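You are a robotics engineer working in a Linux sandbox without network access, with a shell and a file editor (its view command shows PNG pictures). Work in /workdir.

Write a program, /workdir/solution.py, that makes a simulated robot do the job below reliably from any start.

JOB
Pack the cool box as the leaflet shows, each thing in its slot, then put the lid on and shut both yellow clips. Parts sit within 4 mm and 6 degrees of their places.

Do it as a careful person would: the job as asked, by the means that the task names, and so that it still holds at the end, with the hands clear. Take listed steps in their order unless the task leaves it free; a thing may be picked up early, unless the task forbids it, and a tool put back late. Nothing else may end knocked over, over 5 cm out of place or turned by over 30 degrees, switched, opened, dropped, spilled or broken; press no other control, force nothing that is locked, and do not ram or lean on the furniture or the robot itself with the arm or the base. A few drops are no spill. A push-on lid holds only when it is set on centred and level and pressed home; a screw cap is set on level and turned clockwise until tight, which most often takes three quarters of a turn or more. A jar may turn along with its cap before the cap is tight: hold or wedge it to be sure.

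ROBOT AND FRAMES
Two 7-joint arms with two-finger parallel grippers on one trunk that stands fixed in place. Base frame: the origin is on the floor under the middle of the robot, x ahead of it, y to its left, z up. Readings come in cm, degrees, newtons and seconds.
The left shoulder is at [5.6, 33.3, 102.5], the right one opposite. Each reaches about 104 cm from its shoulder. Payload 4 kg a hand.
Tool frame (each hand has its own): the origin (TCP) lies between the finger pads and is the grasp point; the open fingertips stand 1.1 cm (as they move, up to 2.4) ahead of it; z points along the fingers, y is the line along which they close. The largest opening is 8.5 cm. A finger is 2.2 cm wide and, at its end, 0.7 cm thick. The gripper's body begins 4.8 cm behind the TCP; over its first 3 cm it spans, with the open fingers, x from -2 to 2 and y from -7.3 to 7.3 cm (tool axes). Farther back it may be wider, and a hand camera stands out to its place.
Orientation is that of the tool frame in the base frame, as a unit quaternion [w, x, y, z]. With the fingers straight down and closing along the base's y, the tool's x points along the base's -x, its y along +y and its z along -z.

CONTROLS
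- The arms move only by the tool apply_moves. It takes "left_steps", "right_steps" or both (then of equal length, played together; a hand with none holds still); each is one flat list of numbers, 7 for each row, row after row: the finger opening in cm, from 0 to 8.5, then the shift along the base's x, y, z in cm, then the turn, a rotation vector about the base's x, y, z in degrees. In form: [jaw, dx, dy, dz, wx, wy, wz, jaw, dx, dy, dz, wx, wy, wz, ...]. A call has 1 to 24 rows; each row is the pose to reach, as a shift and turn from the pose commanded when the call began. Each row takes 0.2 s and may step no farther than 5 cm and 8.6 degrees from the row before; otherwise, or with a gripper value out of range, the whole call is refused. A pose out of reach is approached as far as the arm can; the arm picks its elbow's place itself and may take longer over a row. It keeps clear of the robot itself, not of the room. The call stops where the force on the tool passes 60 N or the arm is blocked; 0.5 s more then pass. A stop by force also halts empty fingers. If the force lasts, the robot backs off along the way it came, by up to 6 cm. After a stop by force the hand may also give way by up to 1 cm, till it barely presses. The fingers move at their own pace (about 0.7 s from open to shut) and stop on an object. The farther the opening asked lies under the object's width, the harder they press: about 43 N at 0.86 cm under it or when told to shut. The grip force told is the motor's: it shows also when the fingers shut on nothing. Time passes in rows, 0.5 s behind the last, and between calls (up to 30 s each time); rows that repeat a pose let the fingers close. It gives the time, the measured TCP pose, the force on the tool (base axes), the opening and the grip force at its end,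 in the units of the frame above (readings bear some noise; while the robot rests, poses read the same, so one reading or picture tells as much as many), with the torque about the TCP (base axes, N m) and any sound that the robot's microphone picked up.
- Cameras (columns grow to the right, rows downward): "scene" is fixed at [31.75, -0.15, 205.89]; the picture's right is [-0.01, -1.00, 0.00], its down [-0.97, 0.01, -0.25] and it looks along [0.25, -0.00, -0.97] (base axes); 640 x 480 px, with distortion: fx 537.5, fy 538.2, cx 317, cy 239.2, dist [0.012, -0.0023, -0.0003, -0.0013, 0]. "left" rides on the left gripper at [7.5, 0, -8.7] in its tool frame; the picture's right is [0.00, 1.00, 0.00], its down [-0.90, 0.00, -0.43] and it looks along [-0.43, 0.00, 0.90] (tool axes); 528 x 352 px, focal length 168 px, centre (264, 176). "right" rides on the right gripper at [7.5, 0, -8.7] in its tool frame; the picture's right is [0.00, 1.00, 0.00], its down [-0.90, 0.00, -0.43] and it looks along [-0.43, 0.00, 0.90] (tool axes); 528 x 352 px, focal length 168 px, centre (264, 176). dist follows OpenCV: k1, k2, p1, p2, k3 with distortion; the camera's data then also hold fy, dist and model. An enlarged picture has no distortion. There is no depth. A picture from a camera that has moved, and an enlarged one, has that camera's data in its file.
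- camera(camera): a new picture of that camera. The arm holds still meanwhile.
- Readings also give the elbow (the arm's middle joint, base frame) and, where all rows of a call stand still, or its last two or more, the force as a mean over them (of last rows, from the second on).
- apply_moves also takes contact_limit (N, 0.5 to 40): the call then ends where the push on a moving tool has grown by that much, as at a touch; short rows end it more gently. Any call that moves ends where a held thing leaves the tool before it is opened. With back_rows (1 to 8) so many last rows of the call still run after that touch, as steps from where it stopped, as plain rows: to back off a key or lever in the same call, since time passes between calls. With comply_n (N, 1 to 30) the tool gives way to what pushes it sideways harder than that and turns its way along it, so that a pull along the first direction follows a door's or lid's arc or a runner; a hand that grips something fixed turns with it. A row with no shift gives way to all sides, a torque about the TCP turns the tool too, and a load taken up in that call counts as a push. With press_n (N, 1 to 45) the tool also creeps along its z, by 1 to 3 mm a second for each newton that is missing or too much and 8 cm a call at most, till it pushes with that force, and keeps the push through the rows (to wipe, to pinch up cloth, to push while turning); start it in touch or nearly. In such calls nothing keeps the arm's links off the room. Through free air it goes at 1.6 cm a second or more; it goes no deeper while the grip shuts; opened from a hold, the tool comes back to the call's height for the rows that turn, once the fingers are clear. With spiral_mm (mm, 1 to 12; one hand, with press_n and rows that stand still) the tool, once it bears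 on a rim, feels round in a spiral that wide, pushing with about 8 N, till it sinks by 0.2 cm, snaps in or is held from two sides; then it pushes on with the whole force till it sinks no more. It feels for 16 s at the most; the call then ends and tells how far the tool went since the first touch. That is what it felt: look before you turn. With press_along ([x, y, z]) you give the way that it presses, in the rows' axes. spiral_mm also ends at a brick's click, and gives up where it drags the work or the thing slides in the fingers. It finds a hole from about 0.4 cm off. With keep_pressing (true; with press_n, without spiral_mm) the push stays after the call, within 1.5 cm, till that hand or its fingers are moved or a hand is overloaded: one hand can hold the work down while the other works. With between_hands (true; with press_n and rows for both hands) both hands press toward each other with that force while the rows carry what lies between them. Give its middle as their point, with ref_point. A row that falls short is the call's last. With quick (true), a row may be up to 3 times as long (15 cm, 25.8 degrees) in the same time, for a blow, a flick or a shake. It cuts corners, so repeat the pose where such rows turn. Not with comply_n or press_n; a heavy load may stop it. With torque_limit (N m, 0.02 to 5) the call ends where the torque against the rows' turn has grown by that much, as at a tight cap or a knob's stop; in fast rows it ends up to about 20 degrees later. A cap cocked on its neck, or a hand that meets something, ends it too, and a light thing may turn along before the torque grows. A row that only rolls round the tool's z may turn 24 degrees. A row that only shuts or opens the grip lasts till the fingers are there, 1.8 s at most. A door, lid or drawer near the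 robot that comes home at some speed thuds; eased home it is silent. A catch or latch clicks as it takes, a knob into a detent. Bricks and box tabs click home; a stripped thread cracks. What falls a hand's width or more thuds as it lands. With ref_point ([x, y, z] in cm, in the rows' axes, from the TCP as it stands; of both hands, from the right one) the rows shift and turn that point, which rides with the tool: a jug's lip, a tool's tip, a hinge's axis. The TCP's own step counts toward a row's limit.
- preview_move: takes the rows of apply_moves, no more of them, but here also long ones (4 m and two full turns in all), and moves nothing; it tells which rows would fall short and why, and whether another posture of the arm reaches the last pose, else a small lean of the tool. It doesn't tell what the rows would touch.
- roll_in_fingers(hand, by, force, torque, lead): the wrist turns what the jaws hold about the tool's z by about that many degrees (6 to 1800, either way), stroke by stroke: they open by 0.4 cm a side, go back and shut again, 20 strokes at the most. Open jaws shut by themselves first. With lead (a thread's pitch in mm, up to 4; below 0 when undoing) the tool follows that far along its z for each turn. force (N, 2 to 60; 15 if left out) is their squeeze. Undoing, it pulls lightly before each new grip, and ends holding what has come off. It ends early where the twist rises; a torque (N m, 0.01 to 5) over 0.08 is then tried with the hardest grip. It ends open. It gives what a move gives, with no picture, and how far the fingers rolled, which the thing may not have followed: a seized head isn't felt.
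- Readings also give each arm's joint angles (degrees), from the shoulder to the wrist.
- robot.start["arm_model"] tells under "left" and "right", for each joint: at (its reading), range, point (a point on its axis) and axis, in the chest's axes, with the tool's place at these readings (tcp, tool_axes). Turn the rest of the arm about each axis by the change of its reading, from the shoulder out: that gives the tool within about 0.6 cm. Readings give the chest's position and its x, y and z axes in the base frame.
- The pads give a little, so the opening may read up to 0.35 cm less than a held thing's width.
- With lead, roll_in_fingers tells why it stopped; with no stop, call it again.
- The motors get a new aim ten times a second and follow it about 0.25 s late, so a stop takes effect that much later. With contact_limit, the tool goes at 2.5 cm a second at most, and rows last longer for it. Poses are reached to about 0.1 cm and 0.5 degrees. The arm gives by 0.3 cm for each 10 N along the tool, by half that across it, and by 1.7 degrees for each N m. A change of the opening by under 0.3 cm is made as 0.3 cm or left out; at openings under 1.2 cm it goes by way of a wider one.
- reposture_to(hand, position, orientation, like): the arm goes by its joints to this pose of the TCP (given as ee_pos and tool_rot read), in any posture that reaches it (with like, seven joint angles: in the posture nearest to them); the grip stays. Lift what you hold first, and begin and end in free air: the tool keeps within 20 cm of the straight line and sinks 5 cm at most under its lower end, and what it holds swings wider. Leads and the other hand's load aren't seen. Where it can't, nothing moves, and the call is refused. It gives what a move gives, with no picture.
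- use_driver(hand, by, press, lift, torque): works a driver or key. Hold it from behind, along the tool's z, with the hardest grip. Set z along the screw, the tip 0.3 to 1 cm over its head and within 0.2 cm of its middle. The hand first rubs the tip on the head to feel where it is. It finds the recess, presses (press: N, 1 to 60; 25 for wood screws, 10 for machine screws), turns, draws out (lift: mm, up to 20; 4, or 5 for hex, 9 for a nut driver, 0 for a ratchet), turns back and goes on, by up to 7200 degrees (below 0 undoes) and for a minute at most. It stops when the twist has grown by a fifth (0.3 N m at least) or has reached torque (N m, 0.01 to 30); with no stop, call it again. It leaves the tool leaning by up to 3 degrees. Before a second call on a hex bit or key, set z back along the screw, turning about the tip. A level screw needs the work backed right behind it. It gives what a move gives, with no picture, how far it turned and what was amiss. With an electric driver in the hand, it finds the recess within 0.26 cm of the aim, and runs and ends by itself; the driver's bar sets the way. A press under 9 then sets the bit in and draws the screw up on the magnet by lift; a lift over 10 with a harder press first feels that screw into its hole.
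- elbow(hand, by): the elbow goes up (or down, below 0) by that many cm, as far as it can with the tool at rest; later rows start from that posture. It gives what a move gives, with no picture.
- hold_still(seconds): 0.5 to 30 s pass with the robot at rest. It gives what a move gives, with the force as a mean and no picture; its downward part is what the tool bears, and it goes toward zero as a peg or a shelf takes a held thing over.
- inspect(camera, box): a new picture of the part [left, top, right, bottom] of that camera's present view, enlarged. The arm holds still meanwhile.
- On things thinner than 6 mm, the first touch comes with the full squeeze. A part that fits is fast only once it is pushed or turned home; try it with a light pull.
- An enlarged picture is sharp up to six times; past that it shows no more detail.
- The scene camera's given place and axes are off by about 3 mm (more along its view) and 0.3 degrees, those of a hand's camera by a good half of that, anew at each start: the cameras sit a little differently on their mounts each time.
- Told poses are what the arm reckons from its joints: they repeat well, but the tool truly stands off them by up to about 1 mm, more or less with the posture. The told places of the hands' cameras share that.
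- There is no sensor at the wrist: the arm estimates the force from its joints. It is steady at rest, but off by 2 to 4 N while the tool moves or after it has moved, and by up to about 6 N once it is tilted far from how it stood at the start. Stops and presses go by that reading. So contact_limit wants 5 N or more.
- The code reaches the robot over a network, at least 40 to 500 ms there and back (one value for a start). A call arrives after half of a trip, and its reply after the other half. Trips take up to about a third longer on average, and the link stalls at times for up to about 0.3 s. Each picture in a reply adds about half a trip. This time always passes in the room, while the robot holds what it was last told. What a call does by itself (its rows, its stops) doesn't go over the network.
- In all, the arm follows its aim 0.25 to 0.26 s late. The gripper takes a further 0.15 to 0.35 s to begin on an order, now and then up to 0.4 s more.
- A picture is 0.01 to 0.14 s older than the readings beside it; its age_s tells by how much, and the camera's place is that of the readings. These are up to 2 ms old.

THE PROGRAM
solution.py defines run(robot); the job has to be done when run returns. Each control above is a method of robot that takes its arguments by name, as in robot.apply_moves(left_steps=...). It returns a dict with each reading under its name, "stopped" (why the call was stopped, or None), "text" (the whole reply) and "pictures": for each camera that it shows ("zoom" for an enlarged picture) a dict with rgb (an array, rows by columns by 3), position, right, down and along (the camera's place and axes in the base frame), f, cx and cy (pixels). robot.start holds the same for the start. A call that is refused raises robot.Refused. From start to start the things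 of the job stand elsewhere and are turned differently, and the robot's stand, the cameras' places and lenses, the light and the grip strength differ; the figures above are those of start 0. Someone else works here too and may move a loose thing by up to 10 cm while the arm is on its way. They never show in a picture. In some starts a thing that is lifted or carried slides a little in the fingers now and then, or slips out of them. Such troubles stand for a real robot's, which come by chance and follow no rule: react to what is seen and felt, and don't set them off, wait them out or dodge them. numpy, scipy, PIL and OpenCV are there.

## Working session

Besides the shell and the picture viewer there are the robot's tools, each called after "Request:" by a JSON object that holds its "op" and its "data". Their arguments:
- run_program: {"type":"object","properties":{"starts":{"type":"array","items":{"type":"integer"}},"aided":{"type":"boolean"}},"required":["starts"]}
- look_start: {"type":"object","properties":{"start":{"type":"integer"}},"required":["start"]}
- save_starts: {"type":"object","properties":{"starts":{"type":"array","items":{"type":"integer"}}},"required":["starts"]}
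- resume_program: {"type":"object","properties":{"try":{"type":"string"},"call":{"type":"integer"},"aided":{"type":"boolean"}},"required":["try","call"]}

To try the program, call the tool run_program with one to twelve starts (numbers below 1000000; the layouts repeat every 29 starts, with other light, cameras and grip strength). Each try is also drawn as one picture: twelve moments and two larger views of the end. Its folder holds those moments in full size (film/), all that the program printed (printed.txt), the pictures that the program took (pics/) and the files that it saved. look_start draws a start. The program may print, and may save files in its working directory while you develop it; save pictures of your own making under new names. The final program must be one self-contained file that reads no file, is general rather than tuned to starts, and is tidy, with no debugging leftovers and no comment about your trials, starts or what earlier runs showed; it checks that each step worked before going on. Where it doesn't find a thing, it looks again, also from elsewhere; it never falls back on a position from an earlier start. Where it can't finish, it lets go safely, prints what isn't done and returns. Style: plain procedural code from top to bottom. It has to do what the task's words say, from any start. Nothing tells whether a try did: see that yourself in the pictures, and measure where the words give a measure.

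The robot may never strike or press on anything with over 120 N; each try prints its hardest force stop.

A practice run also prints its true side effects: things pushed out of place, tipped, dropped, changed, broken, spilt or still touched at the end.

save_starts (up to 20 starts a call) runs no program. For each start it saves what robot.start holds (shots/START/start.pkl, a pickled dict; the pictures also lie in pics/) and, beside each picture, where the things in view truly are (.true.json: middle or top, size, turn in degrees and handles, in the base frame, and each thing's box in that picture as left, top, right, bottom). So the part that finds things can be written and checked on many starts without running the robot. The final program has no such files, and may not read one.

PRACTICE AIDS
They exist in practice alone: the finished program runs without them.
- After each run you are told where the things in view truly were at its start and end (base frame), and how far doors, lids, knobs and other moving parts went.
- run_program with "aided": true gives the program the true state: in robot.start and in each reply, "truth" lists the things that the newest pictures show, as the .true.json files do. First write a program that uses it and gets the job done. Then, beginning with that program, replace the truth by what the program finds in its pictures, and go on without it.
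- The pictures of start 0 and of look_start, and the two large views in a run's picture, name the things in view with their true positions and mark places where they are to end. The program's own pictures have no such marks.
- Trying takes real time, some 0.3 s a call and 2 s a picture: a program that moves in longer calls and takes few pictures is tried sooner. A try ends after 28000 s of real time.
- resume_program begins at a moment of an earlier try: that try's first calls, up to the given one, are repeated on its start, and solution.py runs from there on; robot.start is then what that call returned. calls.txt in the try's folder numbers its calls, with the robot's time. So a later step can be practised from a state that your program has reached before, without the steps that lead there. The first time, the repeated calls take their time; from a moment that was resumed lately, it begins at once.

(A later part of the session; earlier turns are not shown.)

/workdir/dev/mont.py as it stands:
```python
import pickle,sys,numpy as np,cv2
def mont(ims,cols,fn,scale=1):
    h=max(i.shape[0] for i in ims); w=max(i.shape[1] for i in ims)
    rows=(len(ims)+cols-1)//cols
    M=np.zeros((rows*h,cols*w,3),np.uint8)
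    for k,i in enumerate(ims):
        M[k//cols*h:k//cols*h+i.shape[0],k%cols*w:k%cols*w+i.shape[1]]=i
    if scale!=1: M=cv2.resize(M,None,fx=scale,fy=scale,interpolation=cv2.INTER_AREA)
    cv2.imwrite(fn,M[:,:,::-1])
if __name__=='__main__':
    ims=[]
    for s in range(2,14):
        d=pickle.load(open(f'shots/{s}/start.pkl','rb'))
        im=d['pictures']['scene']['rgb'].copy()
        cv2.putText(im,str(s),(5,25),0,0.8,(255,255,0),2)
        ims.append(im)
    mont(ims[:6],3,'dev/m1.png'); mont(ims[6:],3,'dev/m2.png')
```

View /workdir/dev/m1.png

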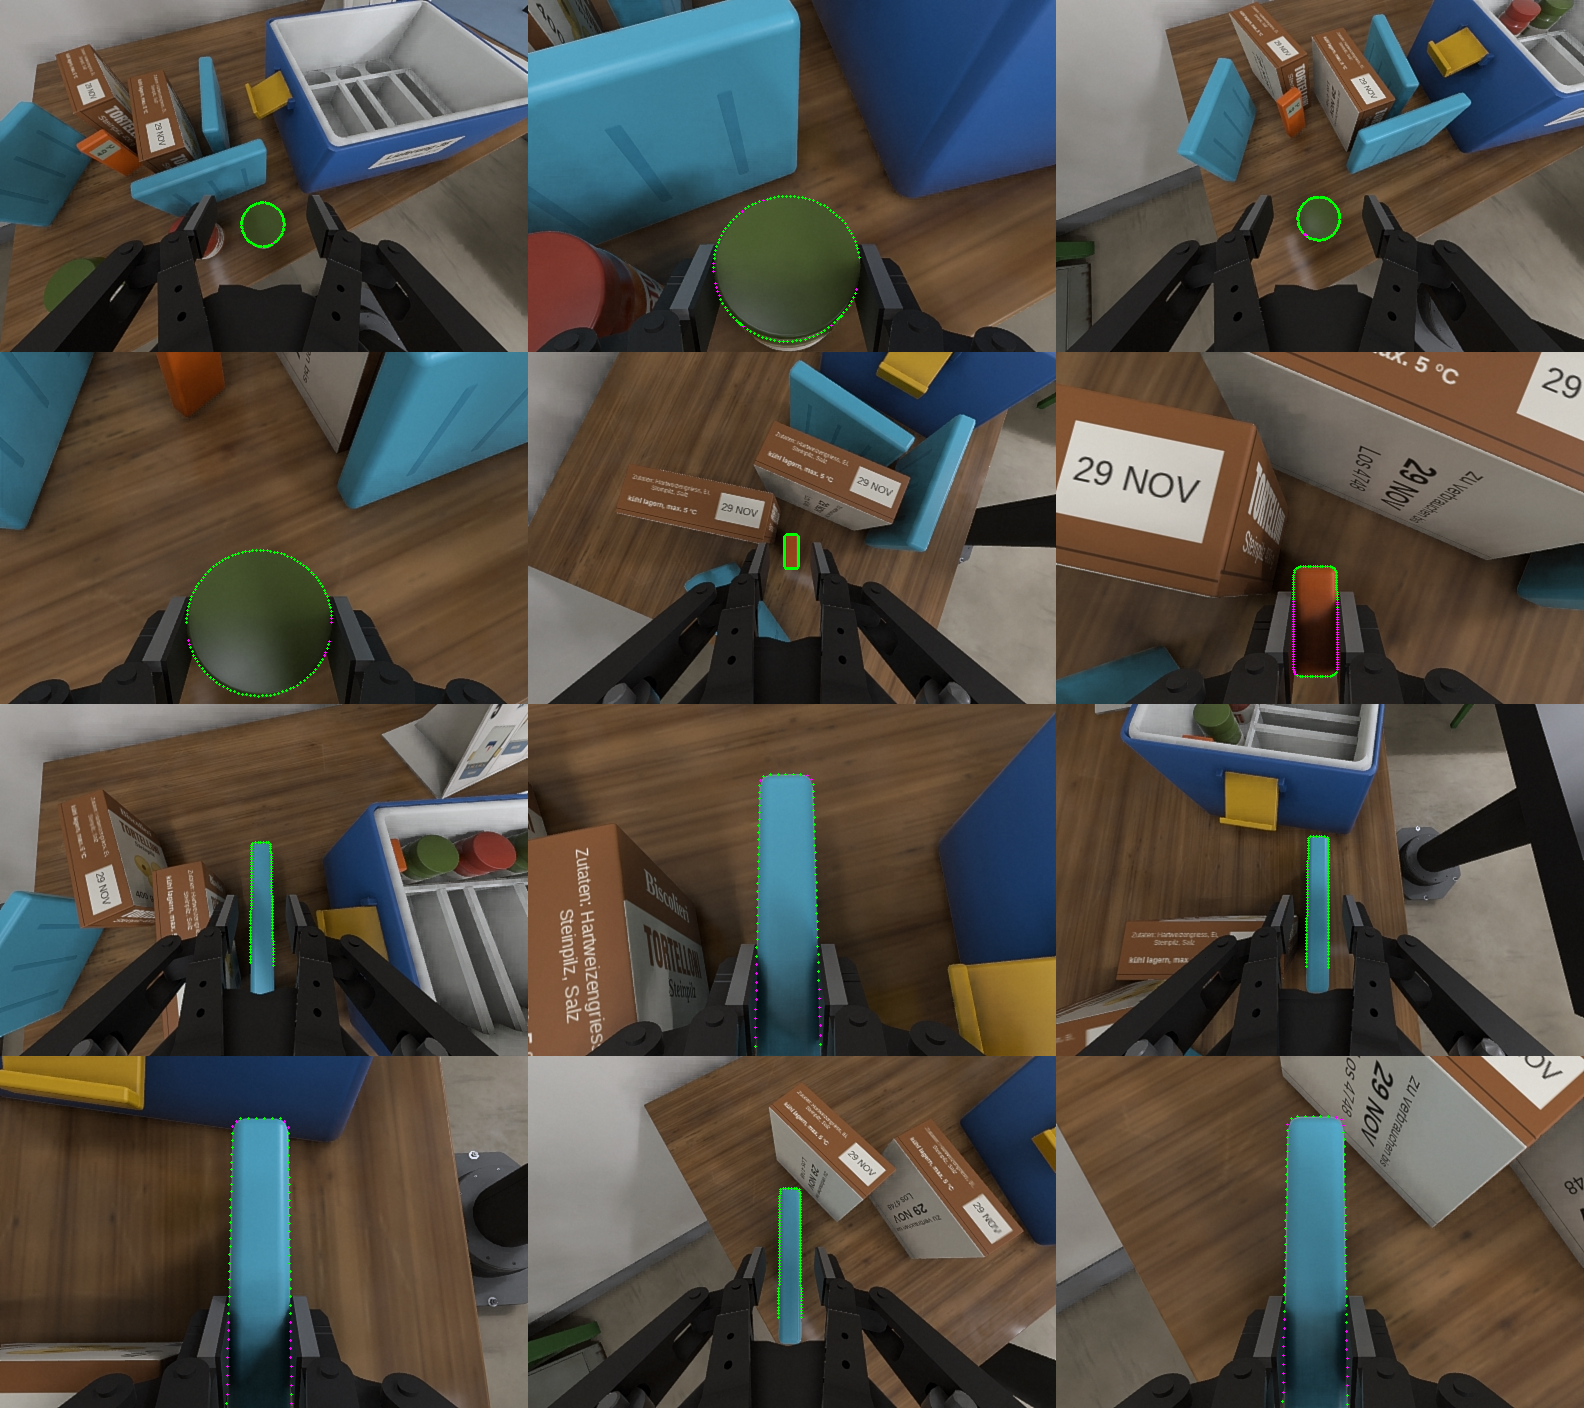

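```bash
cd /workdir; ls; ls dev; ls runs | tail -30; cat dev/f1_move.py
```

```text
dev
pics
runs
shots
solution.py
start0
aided1.py
aided2.py
base.py
bundle.pkl
bundle.py
data.py
exp.py
f1_move.py
f2_see.py
geo.py
grip.py
head.py
inner.py
kin.py
kin_core.py
lib.py
log.py
m1.png
m2.png
mont.py
show.py
t_cal.py
t_items.py
t_model.py
t_search.py
002_start1
003_start0
004_start0
005_start0
006_start0
007_start0
008_start0
009_start0
010_start12
010_start2
010_start4
011_start1
011_start2
011_start3
011_start5
011_start6
011_start8
012_start8
013_start8
014_start8
015_start8
016_start8
017_start29
017_start30
017_start32
017_start35
017_start36
017_start38
017_start39
017_start42
"""Pack the cool box as its leaflet shows, put the lid on and shut both clips.

Lengths are in cm, angles in degrees, poses are 4 x 4 matrices in the base frame.
A thing's own x runs along its length, its y across it and its z up. The box's own x points
to its row of jars and its origin lies on the floor of the room, under its middle.
"""
import cv2
import numpy as np
from scipy.ndimage import map_coordinates
from scipy.optimize import least_squares
from scipy.spatial.transform import Rotation

TABLE, FLOOR, RIM = 74.0, 75.8, 88.0    # heights of the table, the box's floor and its rim
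EASY_POSTURE = np.array([0, 45, 0, 70, 0, 50, 0.0])
PARKED = {"left": (38, 52, 112), "right": (40, -45, 112)}

now = {}    # the robot, its last readings, the openings asked for and the cameras' corrections


class Trouble(Exception):
    """A step did not work."""


# ---------------------------------------------------------------- poses

def frame(place=(0, 0, 0), turn=(0, 0, 0)):
    pose = np.eye(4)
    pose[:3, :3] = Rotation.from_rotvec(turn, degrees=True).as_matrix()
    pose[:3, 3] = place
    return pose


def upright(x, y, z, heading=0.0):
    return frame((x, y, z), (0, 0, heading))


def tool(place, heading, pitch):
    """A tool pose: fingers down, leaning by pitch toward heading, the camera on that side."""
    return upright(*place, heading) @ frame(turn=(0, -pitch, 0)) @ np.diag([1.0, -1, -1, 1])


def at_height(pose, z):
    return frame((0, 0, z - pose[2, 3])) @ pose


def carry(pose, points):
    return np.asarray(points, float) @ pose[:3, :3].T + pose[:3, 3]


def inverse(pose):
    return np.linalg.inv(pose)


def turn_of(pose):
    return Rotation.from_matrix(pose[:3, :3]).as_rotvec(degrees=True)


def heading_of(pose):
    return np.degrees(np.arctan2(pose[1, 0], pose[0, 0]))


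def tilt_of(pose):
    return np.degrees(np.arccos(np.clip(pose[2, 2], -1, 1)))


def apart(a, b):
    return np.linalg.norm(a[:3, 3] - b[:3, 3])


def unit(vectors):
    return vectors / np.maximum(np.linalg.norm(vectors, axis=-1, keepdims=True), 1e-9)


# ---------------------------------------------------------------- the arms

def reading(hand, name):
    return now["readings"][hand + "_" + name]


def tool_pose(hand):
    w, x, y, z = reading(hand, "tool_rot")
    return frame(reading(hand, "ee_pos"), Rotation.from_quat([x, y, z, w]).as_rotvec(degrees=True))


def arm_at(hand, angles):
    """The tool's pose, and a point and the direction of each joint's axis, at these angles."""
    model = now["robot"].start["arm_model"][hand]
    axes, points = unit(np.array(model["axis"])), np.array(model["point"])
    turns = Rotation.from_rotvec(axes * (angles - model["at"])[:, None], degrees=True).as_matrix()
    link = np.eye(4)
    link[:3, :3] = np.transpose(now["robot"].start["chest axes"])
    link[:3, 3] = now["robot"].start["chest position"]
    for i, turn in enumerate(turns):
        step = np.eye(4)
        step[:3, :3], step[:3, 3] = turn, points[i] - turn @ points[i]
        points[i], axes[i] = carry(link, points[i]), link[:3, :3] @ axes[i]
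        link = link @ step
    end = np.eye(4)
    end[:3, :3], end[:3, 3] = np.transpose(model["tool_axes"]), model["tcp"]
    return link @ end, points, axes


def posture_for(hand, goal):
    """Joint angles near the easy posture that reach this pose, or None."""
    low, high = np.transpose(now["robot"].start["arm_model"][hand]["range"])
    angles = EASY_POSTURE
    for step in range(60):
        pose, points, axes = arm_at(hand, angles)
        miss = np.r_[goal[:3, 3] - pose[:3, 3], 30 * np.radians(turn_of(goal @ inverse(pose)))]
        slope = np.vstack([np.cross(axes, pose[:3, 3] - points).T, 30 * axes.T])
        change = np.degrees(slope.T @ np.linalg.solve(slope @ slope.T + 4 * np.eye(6), miss))
        if step < 40:
            change += 0.2 * (np.eye(7) - np.linalg.pinv(slope) @ slope) @ (EASY_POSTURE - angles)
        angles = np.clip(angles + change * 15 / max(15, np.abs(change).max()), low + 2, high - 2)
    return angles if np.linalg.norm(miss) < 0.3 else None


def in_reach(hand, pose):
    shoulder = (6, 33 if hand == "left" else -33, 102.5)
    return 28 < np.linalg.norm(carry(pose, (0, 0, -31)) - shoulder) < 71.8


def tip(opening):
    """How far the fingertips stand ahead of the TCP."""
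    return np.sqrt(5.75 ** 2 - (opening / 2 - 0.57) ** 2) - 3.3


def hand_parts(opening):
    """The corners of the hand's convex parts in the tool frame: fingers, links, palm and body."""
    def part(*levels):
        return np.array([(x, y, z) for xs, ys, z in levels for x in xs for y in ys], float)

    pad, end, narrow, wide = opening / 2, tip(opening), (-1.1, 1.1), (-2, 2)
    finger = [part((narrow, (pad, pad + 0.7), end), (narrow, (pad, pad + 0.7), end - 0.6)),
              part((narrow, (pad, pad + 1.3), end - 0.6), (narrow, (pad, pad + 1.3), end - 3.8)),
              part((narrow, (pad, pad + 1.3), end - 3.8), ((-1.4, 1.4), (pad, pad + 3.1), end - 5.1)),
              part(((-1.4, 1.4), (pad + 1, pad + 3.1), end - 5.1), ((-1.4, 1.4), (4, 6.8), -7.2)),
              part((wide, (pad, pad + 1.3), end - 3.9), (wide, (0.6, 2), -6.3))]
    body = [part((wide, (-3.2, 3.2), -4.8), ((-3.2, 3.2), (-4.2, 4.2), -7.2)),
            part(((-1.4, 1.4), (-6.8, 6.8), -7.2), ((-1.4, 1.4), (-6.8, 6.8), -8.8)),
            part(((-3.5, 3.5), (-4.2, 4.2), -7.2), ((-4.6, 4.6), (-4.6, 4.6), -22)),
            part(((-6, -3.5), (-2.2, 2.2), -8.2), ((-6, -3.5), (-2.2, 2.2), -12)),
            part(((6.5, 9.5), (-1.5, 1.5), -8.3), ((6.5, 9.5), (-1.5, 1.5), -11.3)),
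            part(((3, 7.5), (-4.8, 4.8), -14), ((3, 7.5), (-4.8, 4.8), -16))]
    return finger + [corners * (1, -1, 1) for corners in finger] + body


def rows_to(hand, goal, step):
    """Rows that go straight to goal, gently at both ends, by at most step cm a row."""
    start = tool_pose(hand)
    whole = np.r_[goal[:3, 3] - start[:3, 3], turn_of(goal @ inverse(start))]
    count = int(1.5 * max(np.linalg.norm(whole[:3]) / step, np.linalg.norm(whole[3:]) / 8)) + 1
    part = np.arange(1, count + 1) / count
    return np.outer(part * part * (3 - 2 * part), whole)


def play(hand, rows, **limits):
    steps = np.column_stack([np.full(len(rows), now["opening"][hand]), rows])
    now["readings"] = now["robot"].apply_moves(**{hand + "_steps": steps.ravel().tolist()}, **limits)
    return not now["readings"]["stopped"]


def move(hand, goal, step=4.0, **limits):
    """Go straight to goal. False if the move was stopped or fell short."""
    rows = rows_to(hand, goal, step)
    while len(rows) > 24:
        if not play(hand, rows[:24], **limits):
            return False
        rows = rows[24:] - rows[23]
    return play(hand, rows, **limits) and apart(tool_pose(hand), goal) < 1


def move_exactly(hand, goal, step=4.0, **limits):
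    if not move(hand, goal, step, **limits):
        return False
    for _ in range(2):
        if apart(tool_pose(hand), goal) > 0.04 and not move(hand, goal):
            return False
    return True


def set_opening(hand, opening):
    now["opening"][hand] = float(np.clip(opening, 0, 8.5))
    return play(hand, np.zeros((5, 6)))


def swing(hand, goal):
    """Go to goal by the joints, high over the table, and end in an easy posture."""
    angles = posture_for(hand, goal)
    if angles is None:
        return False
    x, y, z, w = Rotation.from_matrix(goal[:3, :3]).as_quat().tolist()
    try:
        now["readings"] = now["robot"].reposture_to(
            hand=hand, position=goal[:3, 3].tolist(), orientation=[w, x, y, z], like=angles.tolist())
    except now["robot"].Refused:
        return move(hand, goal)
    return not now["readings"]["stopped"]


def park(hand):
    swing(hand, tool(PARKED[hand], 0, 20))
```

```bash
cd /workdir; cat dev/f2_see.py; cat dev/log.py; cat dev/data.py; cat dev/lib.py
```

```text
# ---------------------------------------------------------------- pictures

# name: the hues, the saturations and the least brightness that count as this colour
COLOURS = {
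    "cyan": ((175, 203), (0.22, 1.1), 0.14),
    "blue": ((207, 240), (0.35, 1.1), 0.12),
    "green": ((58, 125), (0.12, 1.1), 0.14),
    "red": ((-20, 11), (0.22, 1.1), 0.18),
    "orange": ((11, 21.5), (0.55, 1.1), 0.25),
    "brown": ((14, 24.5), (0.45, 0.8), 0.18),
    "yellow": ((38, 56), (0.45, 1.1), 0.22),
    "white": ((-60, 360), (-0.1, 0.2), 0.42),
}


def ramp(values, low, high):
    return np.clip((values - low) / (high - low), 0, 1)


def look(hand, part=None, tag="look"):
    """A picture of a hand's camera, or of a part of its view, with the camera's true place."""
    if part is None:
        reply = now["robot"].camera(camera=hand)
    else:
        reply = now["robot"].inspect(camera=hand, box=list(part))
    shot = reply["pictures"][hand if part is None else "zoom"]
    keep(tag, dict(shot, hand=hand), reply)  # DEV
    return develop(shot, hand)


def develop(shot, hand):
    eye = np.eye(4)
    eye[:3] = np.transpose([shot["right"], shot["down"], shot["along"], shot["position"]])
    rgb = shot["rgb"].astype(np.float32) / 255
    if hand not in now["balance"]:
        top = rgb.max(2)
        pale = (rgb.min(2) > 0.7 * top) & (top < 0.98)
        white = np.median(rgb[pale & (top >= np.percentile(top[pale], 80))], axis=0)
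        now["balance"][hand] = white.mean() / white
    rgb *= now["balance"][hand]
    hsv = cv2.cvtColor(cv2.GaussianBlur(rgb, (0, 0), 0.7), cv2.COLOR_RGB2HSV)
    hsv[..., 0] = (hsv[..., 0] + 40) % 360 - 40
    picture = {"rgb": rgb, "hsv": hsv, "eye": eye @ now["mount"][hand], "f": shot["f"],
               "centre": np.array([shot["cx"], shot["cy"]]) - 0.5, "open": np.ones(rgb.shape[:2], np.uint8)}
    for corners in hand_parts(reading(hand, "gripper_width") + 0.5)[:11]:
        hull = cv2.convexHull(project(picture, carry(tool_pose(hand), corners)).round().astype(np.int32))
        cv2.fillConvexPoly(picture["open"], hull, 0)
    picture["open"][[0, 1, 2, -3, -2, -1]] = picture["open"][:, [0, 1, 2, -3, -2, -1]] = 0
    return picture


def likeness(picture, colour):
    """From 0 to 1 for each pixel: how well it fits the colour."""
    if colour not in picture:
        hue, saturation, value = picture["hsv"].transpose(2, 0, 1)
        (hue_low, hue_high), (pale, deep), dark = COLOURS[colour]
        picture[colour] = (ramp(hue, hue_low - 3, hue_low) * ramp(hue, hue_high + 3, hue_high)
                           * ramp(saturation, pale - 0.07, pale) * ramp(saturation, deep + 0.07, deep)
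                           * ramp(value, 0.7 * dark, dark))
    return picture[colour]


def project(picture, points, eye=None):
    """The pixels at which these points show; far outside for points behind the camera."""
    seen = carry(inverse(picture["eye"] if eye is None else eye), points)
    return picture["centre"] + picture["f"] * seen[..., :2] / np.maximum(seen[..., 2:], 1e-3)


def in_view(picture, pixels):
    """Which pixels lie in the picture and clear of the hand."""
    return sample(picture["open"], pixels) > 0


def sample(image, pixels):
    if image.ndim == 3:
        return np.stack([sample(image[..., channel], pixels) for channel in range(3)], -1)
    return map_coordinates(image, [pixels[..., 1], pixels[..., 0]], order=1, mode="nearest")


# ---------------------------------------------------------------- fitting outlines

def slab(length, width, corner, low, high, edge):
    """Points on a block with rounded upright corners and rounded upper and lower edges."""
    angles = np.radians(np.concatenate([np.linspace(a, a + 90, 13) for a in (0, 90, 180, 270)]))
    outward = np.column_stack([np.cos(angles), np.sin(angles)])
    middles = np.repeat([(1, 1), (-1, 1), (-1, -1), (1, -1)], 13, 0) * (length / 2 - corner, width / 2 - corner)
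    return np.vstack([np.column_stack([middles + outward * (corner - edge + edge * np.cos(a)), np.full(52, z)])
                      for a in np.radians([0, 20, 40, 60, 90])
                      for z in (high - edge + edge * np.sin(a), low + edge - edge * np.sin(a))])


# kind: the part whose outline is fitted, and that part's colour
SHAPES = {
    "ice": (slab(16, 2.2, 0.4, -5.5, 5.5, 0.4), "cyan"),
    "pasta": (slab(16, 5.5, 0, 5.5, 5.5, 0), "brown"),
    "basil": (slab(5.1, 5.1, 2.55, 2.9, 4, 0.1), "green"),
    "tomato": (slab(5.1, 5.1, 2.55, 2.9, 4, 0.1), "red"),
    "logger": (slab(4, 1.6, 0.3, -4.4, 4.4, 0.3), "orange"),
    "lid": (slab(30.2, 26.4, 1.5, -2.4, -0.2, 0.2), "white"),
    "box": (slab(25.2, 29, 1.2, RIM - 0.85, RIM - 0.15, 0.35), "white"),
}


def outline(kind, pose, picture, count=120):
    """Points of a thing, in its own frame, that lie along its outline, in order."""
    cloud = SHAPES[kind][0]
    rays = carry(pose, cloud) - picture["eye"][:3, 3]
    flat = rays[:, :2] / np.maximum(-rays[:, 2:], 0.5)
    ring = cv2.convexHull(flat.astype(np.float32), returnPoints=False)[:, 0]
    ring = cloud[np.r_[ring, ring[0]]]
    way = np.r_[0, np.cumsum(np.linalg.norm(np.diff(ring, axis=0), axis=1))]
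    stops = (np.arange(count) + 0.5) * way[-1] / count
    along = [np.column_stack([np.interp(stops + lead, way, ring[:, i]) for i in range(3)]) for lead in (0, 0.01)]
    return along


def find_edges(kind, pose, picture, reach):
    """Outline points in view, the outward direction at each, the edge found and whether there is one."""
    points, ahead = outline(kind, pose, picture)
    pixels = project(picture, carry(pose, points))
    along = unit(project(picture, carry(pose, ahead)) - pixels)
    shown = in_view(picture, pixels)
    points, pixels, along = points[shown], pixels[shown], along[shown]
    outward = along[:, ::-1] * (-1, 1)
    scale = picture["f"] / carry(inverse(picture["eye"]) @ pose, points)[:, 2]
    span = np.maximum(reach * scale, 2.0)[:, None]
    steps = np.arange(-np.ceil(span.max(initial=2)) - 3, np.ceil(span.max(initial=2)) + 3.1, 0.5)
    grid = (pixels[:, None, None] + outward[:, None, None] * steps[:, None, None]
            + along[:, None, None] * np.array([-1.5, 0, 1.5])[:, None])
    rgb = sample(picture["rgb"], grid).mean(2)
    own = sample(likeness(picture, SHAPES[kind][1]), grid).mean(2)
    change = np.linalg.norm(rgb[:, 4:] - rgb[:, :-4], axis=2)
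    before, strength, after = change[:, 2:-4], change[:, 3:-3], change[:, 4:-2]
    within, beyond, steps = own[:, :-10], own[:, 10:], steps[5:-5]
    if kind == "box":
        beyond = 1 - ramp(rgb[:, 9:-1, 2] / (rgb[:, 9:-1, 0] + 0.02), 1.15, 1.4)
    worth = (ramp(strength, 0.015, 0.08) * within * (1 - 0.85 * beyond) * (1 + strength)
             * (strength >= before) * (strength > after) * (np.abs(steps) <= span) / (1 + (steps / span) ** 2)
             * in_view(picture, grid[:, 5:-5, 1]))
    best = np.arange(len(points)), worth.argmax(1)
    bend = np.minimum(before[best] - 2 * strength[best] + after[best], -1e-6)
    offset = steps[best[1]] + np.clip(0.25 * (before[best] - after[best]) / bend, -0.25, 0.25)
    return points, outward, pixels + outward * offset[:, None], worth[best] > 0.2


def fit(kind, guess, pictures, slack, reach=1.0, mount_slack=(0,) * 6):
    """Fit a thing's outline to the pictures, from a guess that is good to about reach.

    slack tells how far each shift and turn may stray from the guess (0: not at all), and
    mount_slack the same for the camera on its mount. Gives the pose, the share of the outline in
    view that lies on an edge, and the camera's correction.
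    """
    slack = np.r_[slack, mount_slack].astype(float)
    free, values = slack > 0, np.zeros(np.count_nonzero(slack))

    def unpack(values):
        change = np.zeros(12)
        change[free] = values * slack[free]
        return guess @ frame(change[:3], change[3:6]), frame(change[6:9], change[9:])

    def misses(values):
        pose, mount = unpack(values)
        return np.concatenate([
            ((project(picture, carry(pose, points), picture["eye"] @ mount) - edges) * outward).sum(1)[found]
            for picture, (points, outward, edges, found) in zip(pictures, evidence)])

    for reach in reach * np.array([1, 0.7, 0.4, 0.2, 0]):
        pose, mount = unpack(values)
        evidence = [find_edges(kind, pose, dict(picture, eye=picture["eye"] @ mount), reach) for picture in pictures]
        tolerance = 0.5 + 4 * reach
        values = least_squares(
            lambda v: np.r_[tolerance * np.arctan(misses(v) / tolerance), v], values, max_nfev=8).x
    pose, mount = unpack(values)
    return pose, np.sum(np.abs(misses(values)) < 1) / max(sum(len(e[0]) for e in evidence), 30), mount


# ---------------------------------------------------------------- finding things

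CELL = 0.25
MAP_X, MAP_Y = np.arange(40, 104, CELL), np.arange(-64, 68, CELL)

# kind: the height of its top, that of its origin, the turn after which it looks the same, and
# the patches of its top: colour, weight, place along the thing, length, width, and a hole in the patch
TOPS = {
    "ice": (84.9, 79.5, 180, [("cyan", 1, 0, 15.5, 1.8, 0), ("cyan", -0.6, 0, 18, 4.6, 1)]),
    "pasta": (85, 79.5, 360, [("brown", 0.5, 2.8, 10, 5, 0), ("white", 0.7, -4.8, 4, 2.8, 0),
                              ("white", -0.8, -4.8, 6.2, 5.2, 0.7)]),
    "basil": (82, 78, 0, [("green", 1, 0, 4.6, 4.6, 0), ("green", -0.6, 0, 8, 8, 1)]),
    "tomato": (82, 78, 0, [("red", 1, 0, 4.6, 4.6, 0), ("red", -0.6, 0, 8, 8, 1)]),
    "logger": (82.8, 78.4, 180, [("orange", 1, 0, 3.6, 1.3, 0), ("orange", -1, 0, 6.6, 4.2, 1)]),
    "lid": (80.3, 77.2, 180, [("blue", 1, 0, 10, 1.3, 0), ("white", 1, 0, 17, 9, 2), ("any", -1, 0, 1, 1, 0)]),
    "box": (RIM, 0, 180, [("blue", 1, 0, 26.6, 30.4, 0.7), ("white", 0.3, 0, 25, 28.8, 1),
                          ("blue", -1, 0, 24, 28, 2)]),
}


def plan_view(pictures, colour, height):
    """A map of the places at this height that have the colour in the pictures which show them."""
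    points = np.stack(np.meshgrid(MAP_X, MAP_Y, height, indexing="ij"), -1)[:, :, 0]
    total, count = np.zeros((2, len(MAP_X), len(MAP_Y)), np.float32)
    for picture in pictures:
        pixels = project(picture, points)
        shown = in_view(picture, pixels)
        total += shown * np.sqrt(sample(likeness(picture, colour), pixels) if colour != "any" else 1)
        count += shown
    return (total / np.maximum(count, 1)) ** 2


def stencil(heading, along, length, width, band, round_):
    """A patch's cells on the map, with weights that add up to one."""
    half = int((abs(along) + np.hypot(length, width) / 2) / CELL) + 1
    x, y = np.mgrid[-half:half + 1, -half:half + 1] * CELL
    cos, sin = np.cos(np.radians(heading)), np.sin(np.radians(heading))
    depth = np.minimum(length / 2 - np.abs(x * cos + y * sin - along), width / 2 - np.abs(y * cos - x * sin))
    if round_:
        depth = length / 2 - np.hypot(x, y)
    cells = (depth > 0) & ((depth < band) | (band == 0))
    return (cells / cells.sum()).astype(np.float32)


def search(kind, pictures, count=1):
    """The likeliest places of things of this kind that stand on the table, as (score, pose)."""
    top, middle, period, patches = TOPS[kind]
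    maps = {colour: plan_view(pictures, colour, top) for colour in {patch[0] for patch in patches}}
    best, headings = np.full((2, len(MAP_X), len(MAP_Y)), -1.0)
    for heading in np.arange(-90, max(period, 1) - 90, 4):
        score = sum(weight * cv2.filter2D(maps[colour], -1, stencil(heading, *patch, period == 0))
                    for colour, weight, *patch in patches)
        headings[score > best] = heading
        best = np.maximum(best, score)
    found = []
    for _ in range(count):
        i, j = np.unravel_index(best.argmax(), best.shape)
        found.append((best[i, j], upright(MAP_X[i], MAP_Y[j], middle, headings[i, j])))
        x, y = np.meshgrid(MAP_X - MAP_X[i], MAP_Y - MAP_Y[j], indexing="ij")
        cos, sin = found[-1][1][:2, 0]
        best[(np.abs(x * cos + y * sin) < 2 * patches[0][3] / 2 + 1) & (np.abs(y * cos - x * sin) < 4)] = -1
    return found


# ---- development logging
import pickle, sys, os, time, traceback
_N=[0]; _T0=time.time()
def log(*a):
    with open('log.txt','a') as f: print(f"[{now['readings']['clock']:.0f}]",*a,file=f)
def keep(tag,pic,reply=None):
    _N[0]+=1; d={k:v for k,v in pic.items() if k in('position','right','down','along','f','cx','cy','rgb','hand','dist','fy')}
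    d['tools']={h:tool_pose(h) for h in('left','right')}; d['jaws']={h:reading(h,'gripper_width') for h in('left','right')}
    if reply is not None and 'truth' in reply: d['truth']=reply['truth'] if isinstance(reply['truth'],list) else reply['truth']['things']
    pickle.dump(d,open(f'{_N[0]:03d}_{tag}.pkl','wb'))
import sys,glob,pickle,json; sys.path.insert(0,'/workdir/dev')
import numpy as np
KIND={'ice pack':'ice','tortelloni pack':'pasta','basil pesto jar':'basil','tomato pesto jar':'tomato','temperature logger':'logger','cool box':'box','cool box lid':'lid'}
def pics(run,tag,hand=None):
    o=[]
    for f in sorted(glob.glob(f'/workdir/runs/{run}/*_{tag}.pkl')):
        p=pickle.load(open(f,'rb')); p.setdefault('hand','left'); p['file']=f
        if 'tool' in p:
            p['tools']={}
            for h,(t,R) in p['tool'].items():
                T=np.eye(4); T[:3,:3]=R; T[:3,3]=t; p['tools'][h]=T
            p['jaws']={'left':p['jaw'],'right':8.5}
        if hand in(None,p['hand']): o.append(p)
    return o
def truths(ps):
    T={}
    for p in ps:
        for t in p.get('truth',[]):
            if t['name'] in KIND: T[(t['name'],tuple(t['centre']))]=dict(t,kind=KIND[t['name']])
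    return list(T.values())
SURVEYS=[f'017_start{k}' for k in(29,30,32,35,36,38,39,42)]
OLD=['009_start0']+[f'011_start{k}' for k in(1,2,3,5,6,8)]
import sys,time; sys.path.insert(0,'/workdir/dev')
from data import *
from mont import mont
for f in ('f1_move','f2_see'): exec(open(f'/workdir/dev/{f}.py').read())
np.set_printoptions(precision=2,suppress=True,linewidth=200)
def reset(): now.update(balance={},mount={'left':np.eye(4),'right':np.eye(4)})
def dev(ps):
    o=[]
    for p in ps:
        h=p['hand']; T=p['tools'][h]; q=Rotation.from_matrix(T[:3,:3]).as_quat()
        now['readings']={h+'_ee_pos':T[:3,3],h+'_tool_rot':[q[3],*q[:3]],h+'_gripper_width':p['jaws'][h]}
        o.append(dict(develop(p,h),src=p))
    return o
def tpose(t):
    k=t['kind']; c=list(t['centre']); yaw=t['yaw']+(0 if k=='lid' else 90)
    if k=='box': c[2]=0
    return upright(*c,yaw)
def draw(pic,kind,pose,reach=0.0,im=None):
    im=(np.clip(pic['rgb'],0,1)*255).astype(np.uint8) if im is None else im
    P,o,e,f=find_edges(kind,pose,pic,reach)
    for q,ee,ff in zip(project(pic,carry(pose,P)),e,f):
        cv2.circle(im,tuple(int(round(x)) for x in q),1,(0,255,0) if ff and np.linalg.norm(q-ee)<1 else (255,0,255),-1)
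    return im
```

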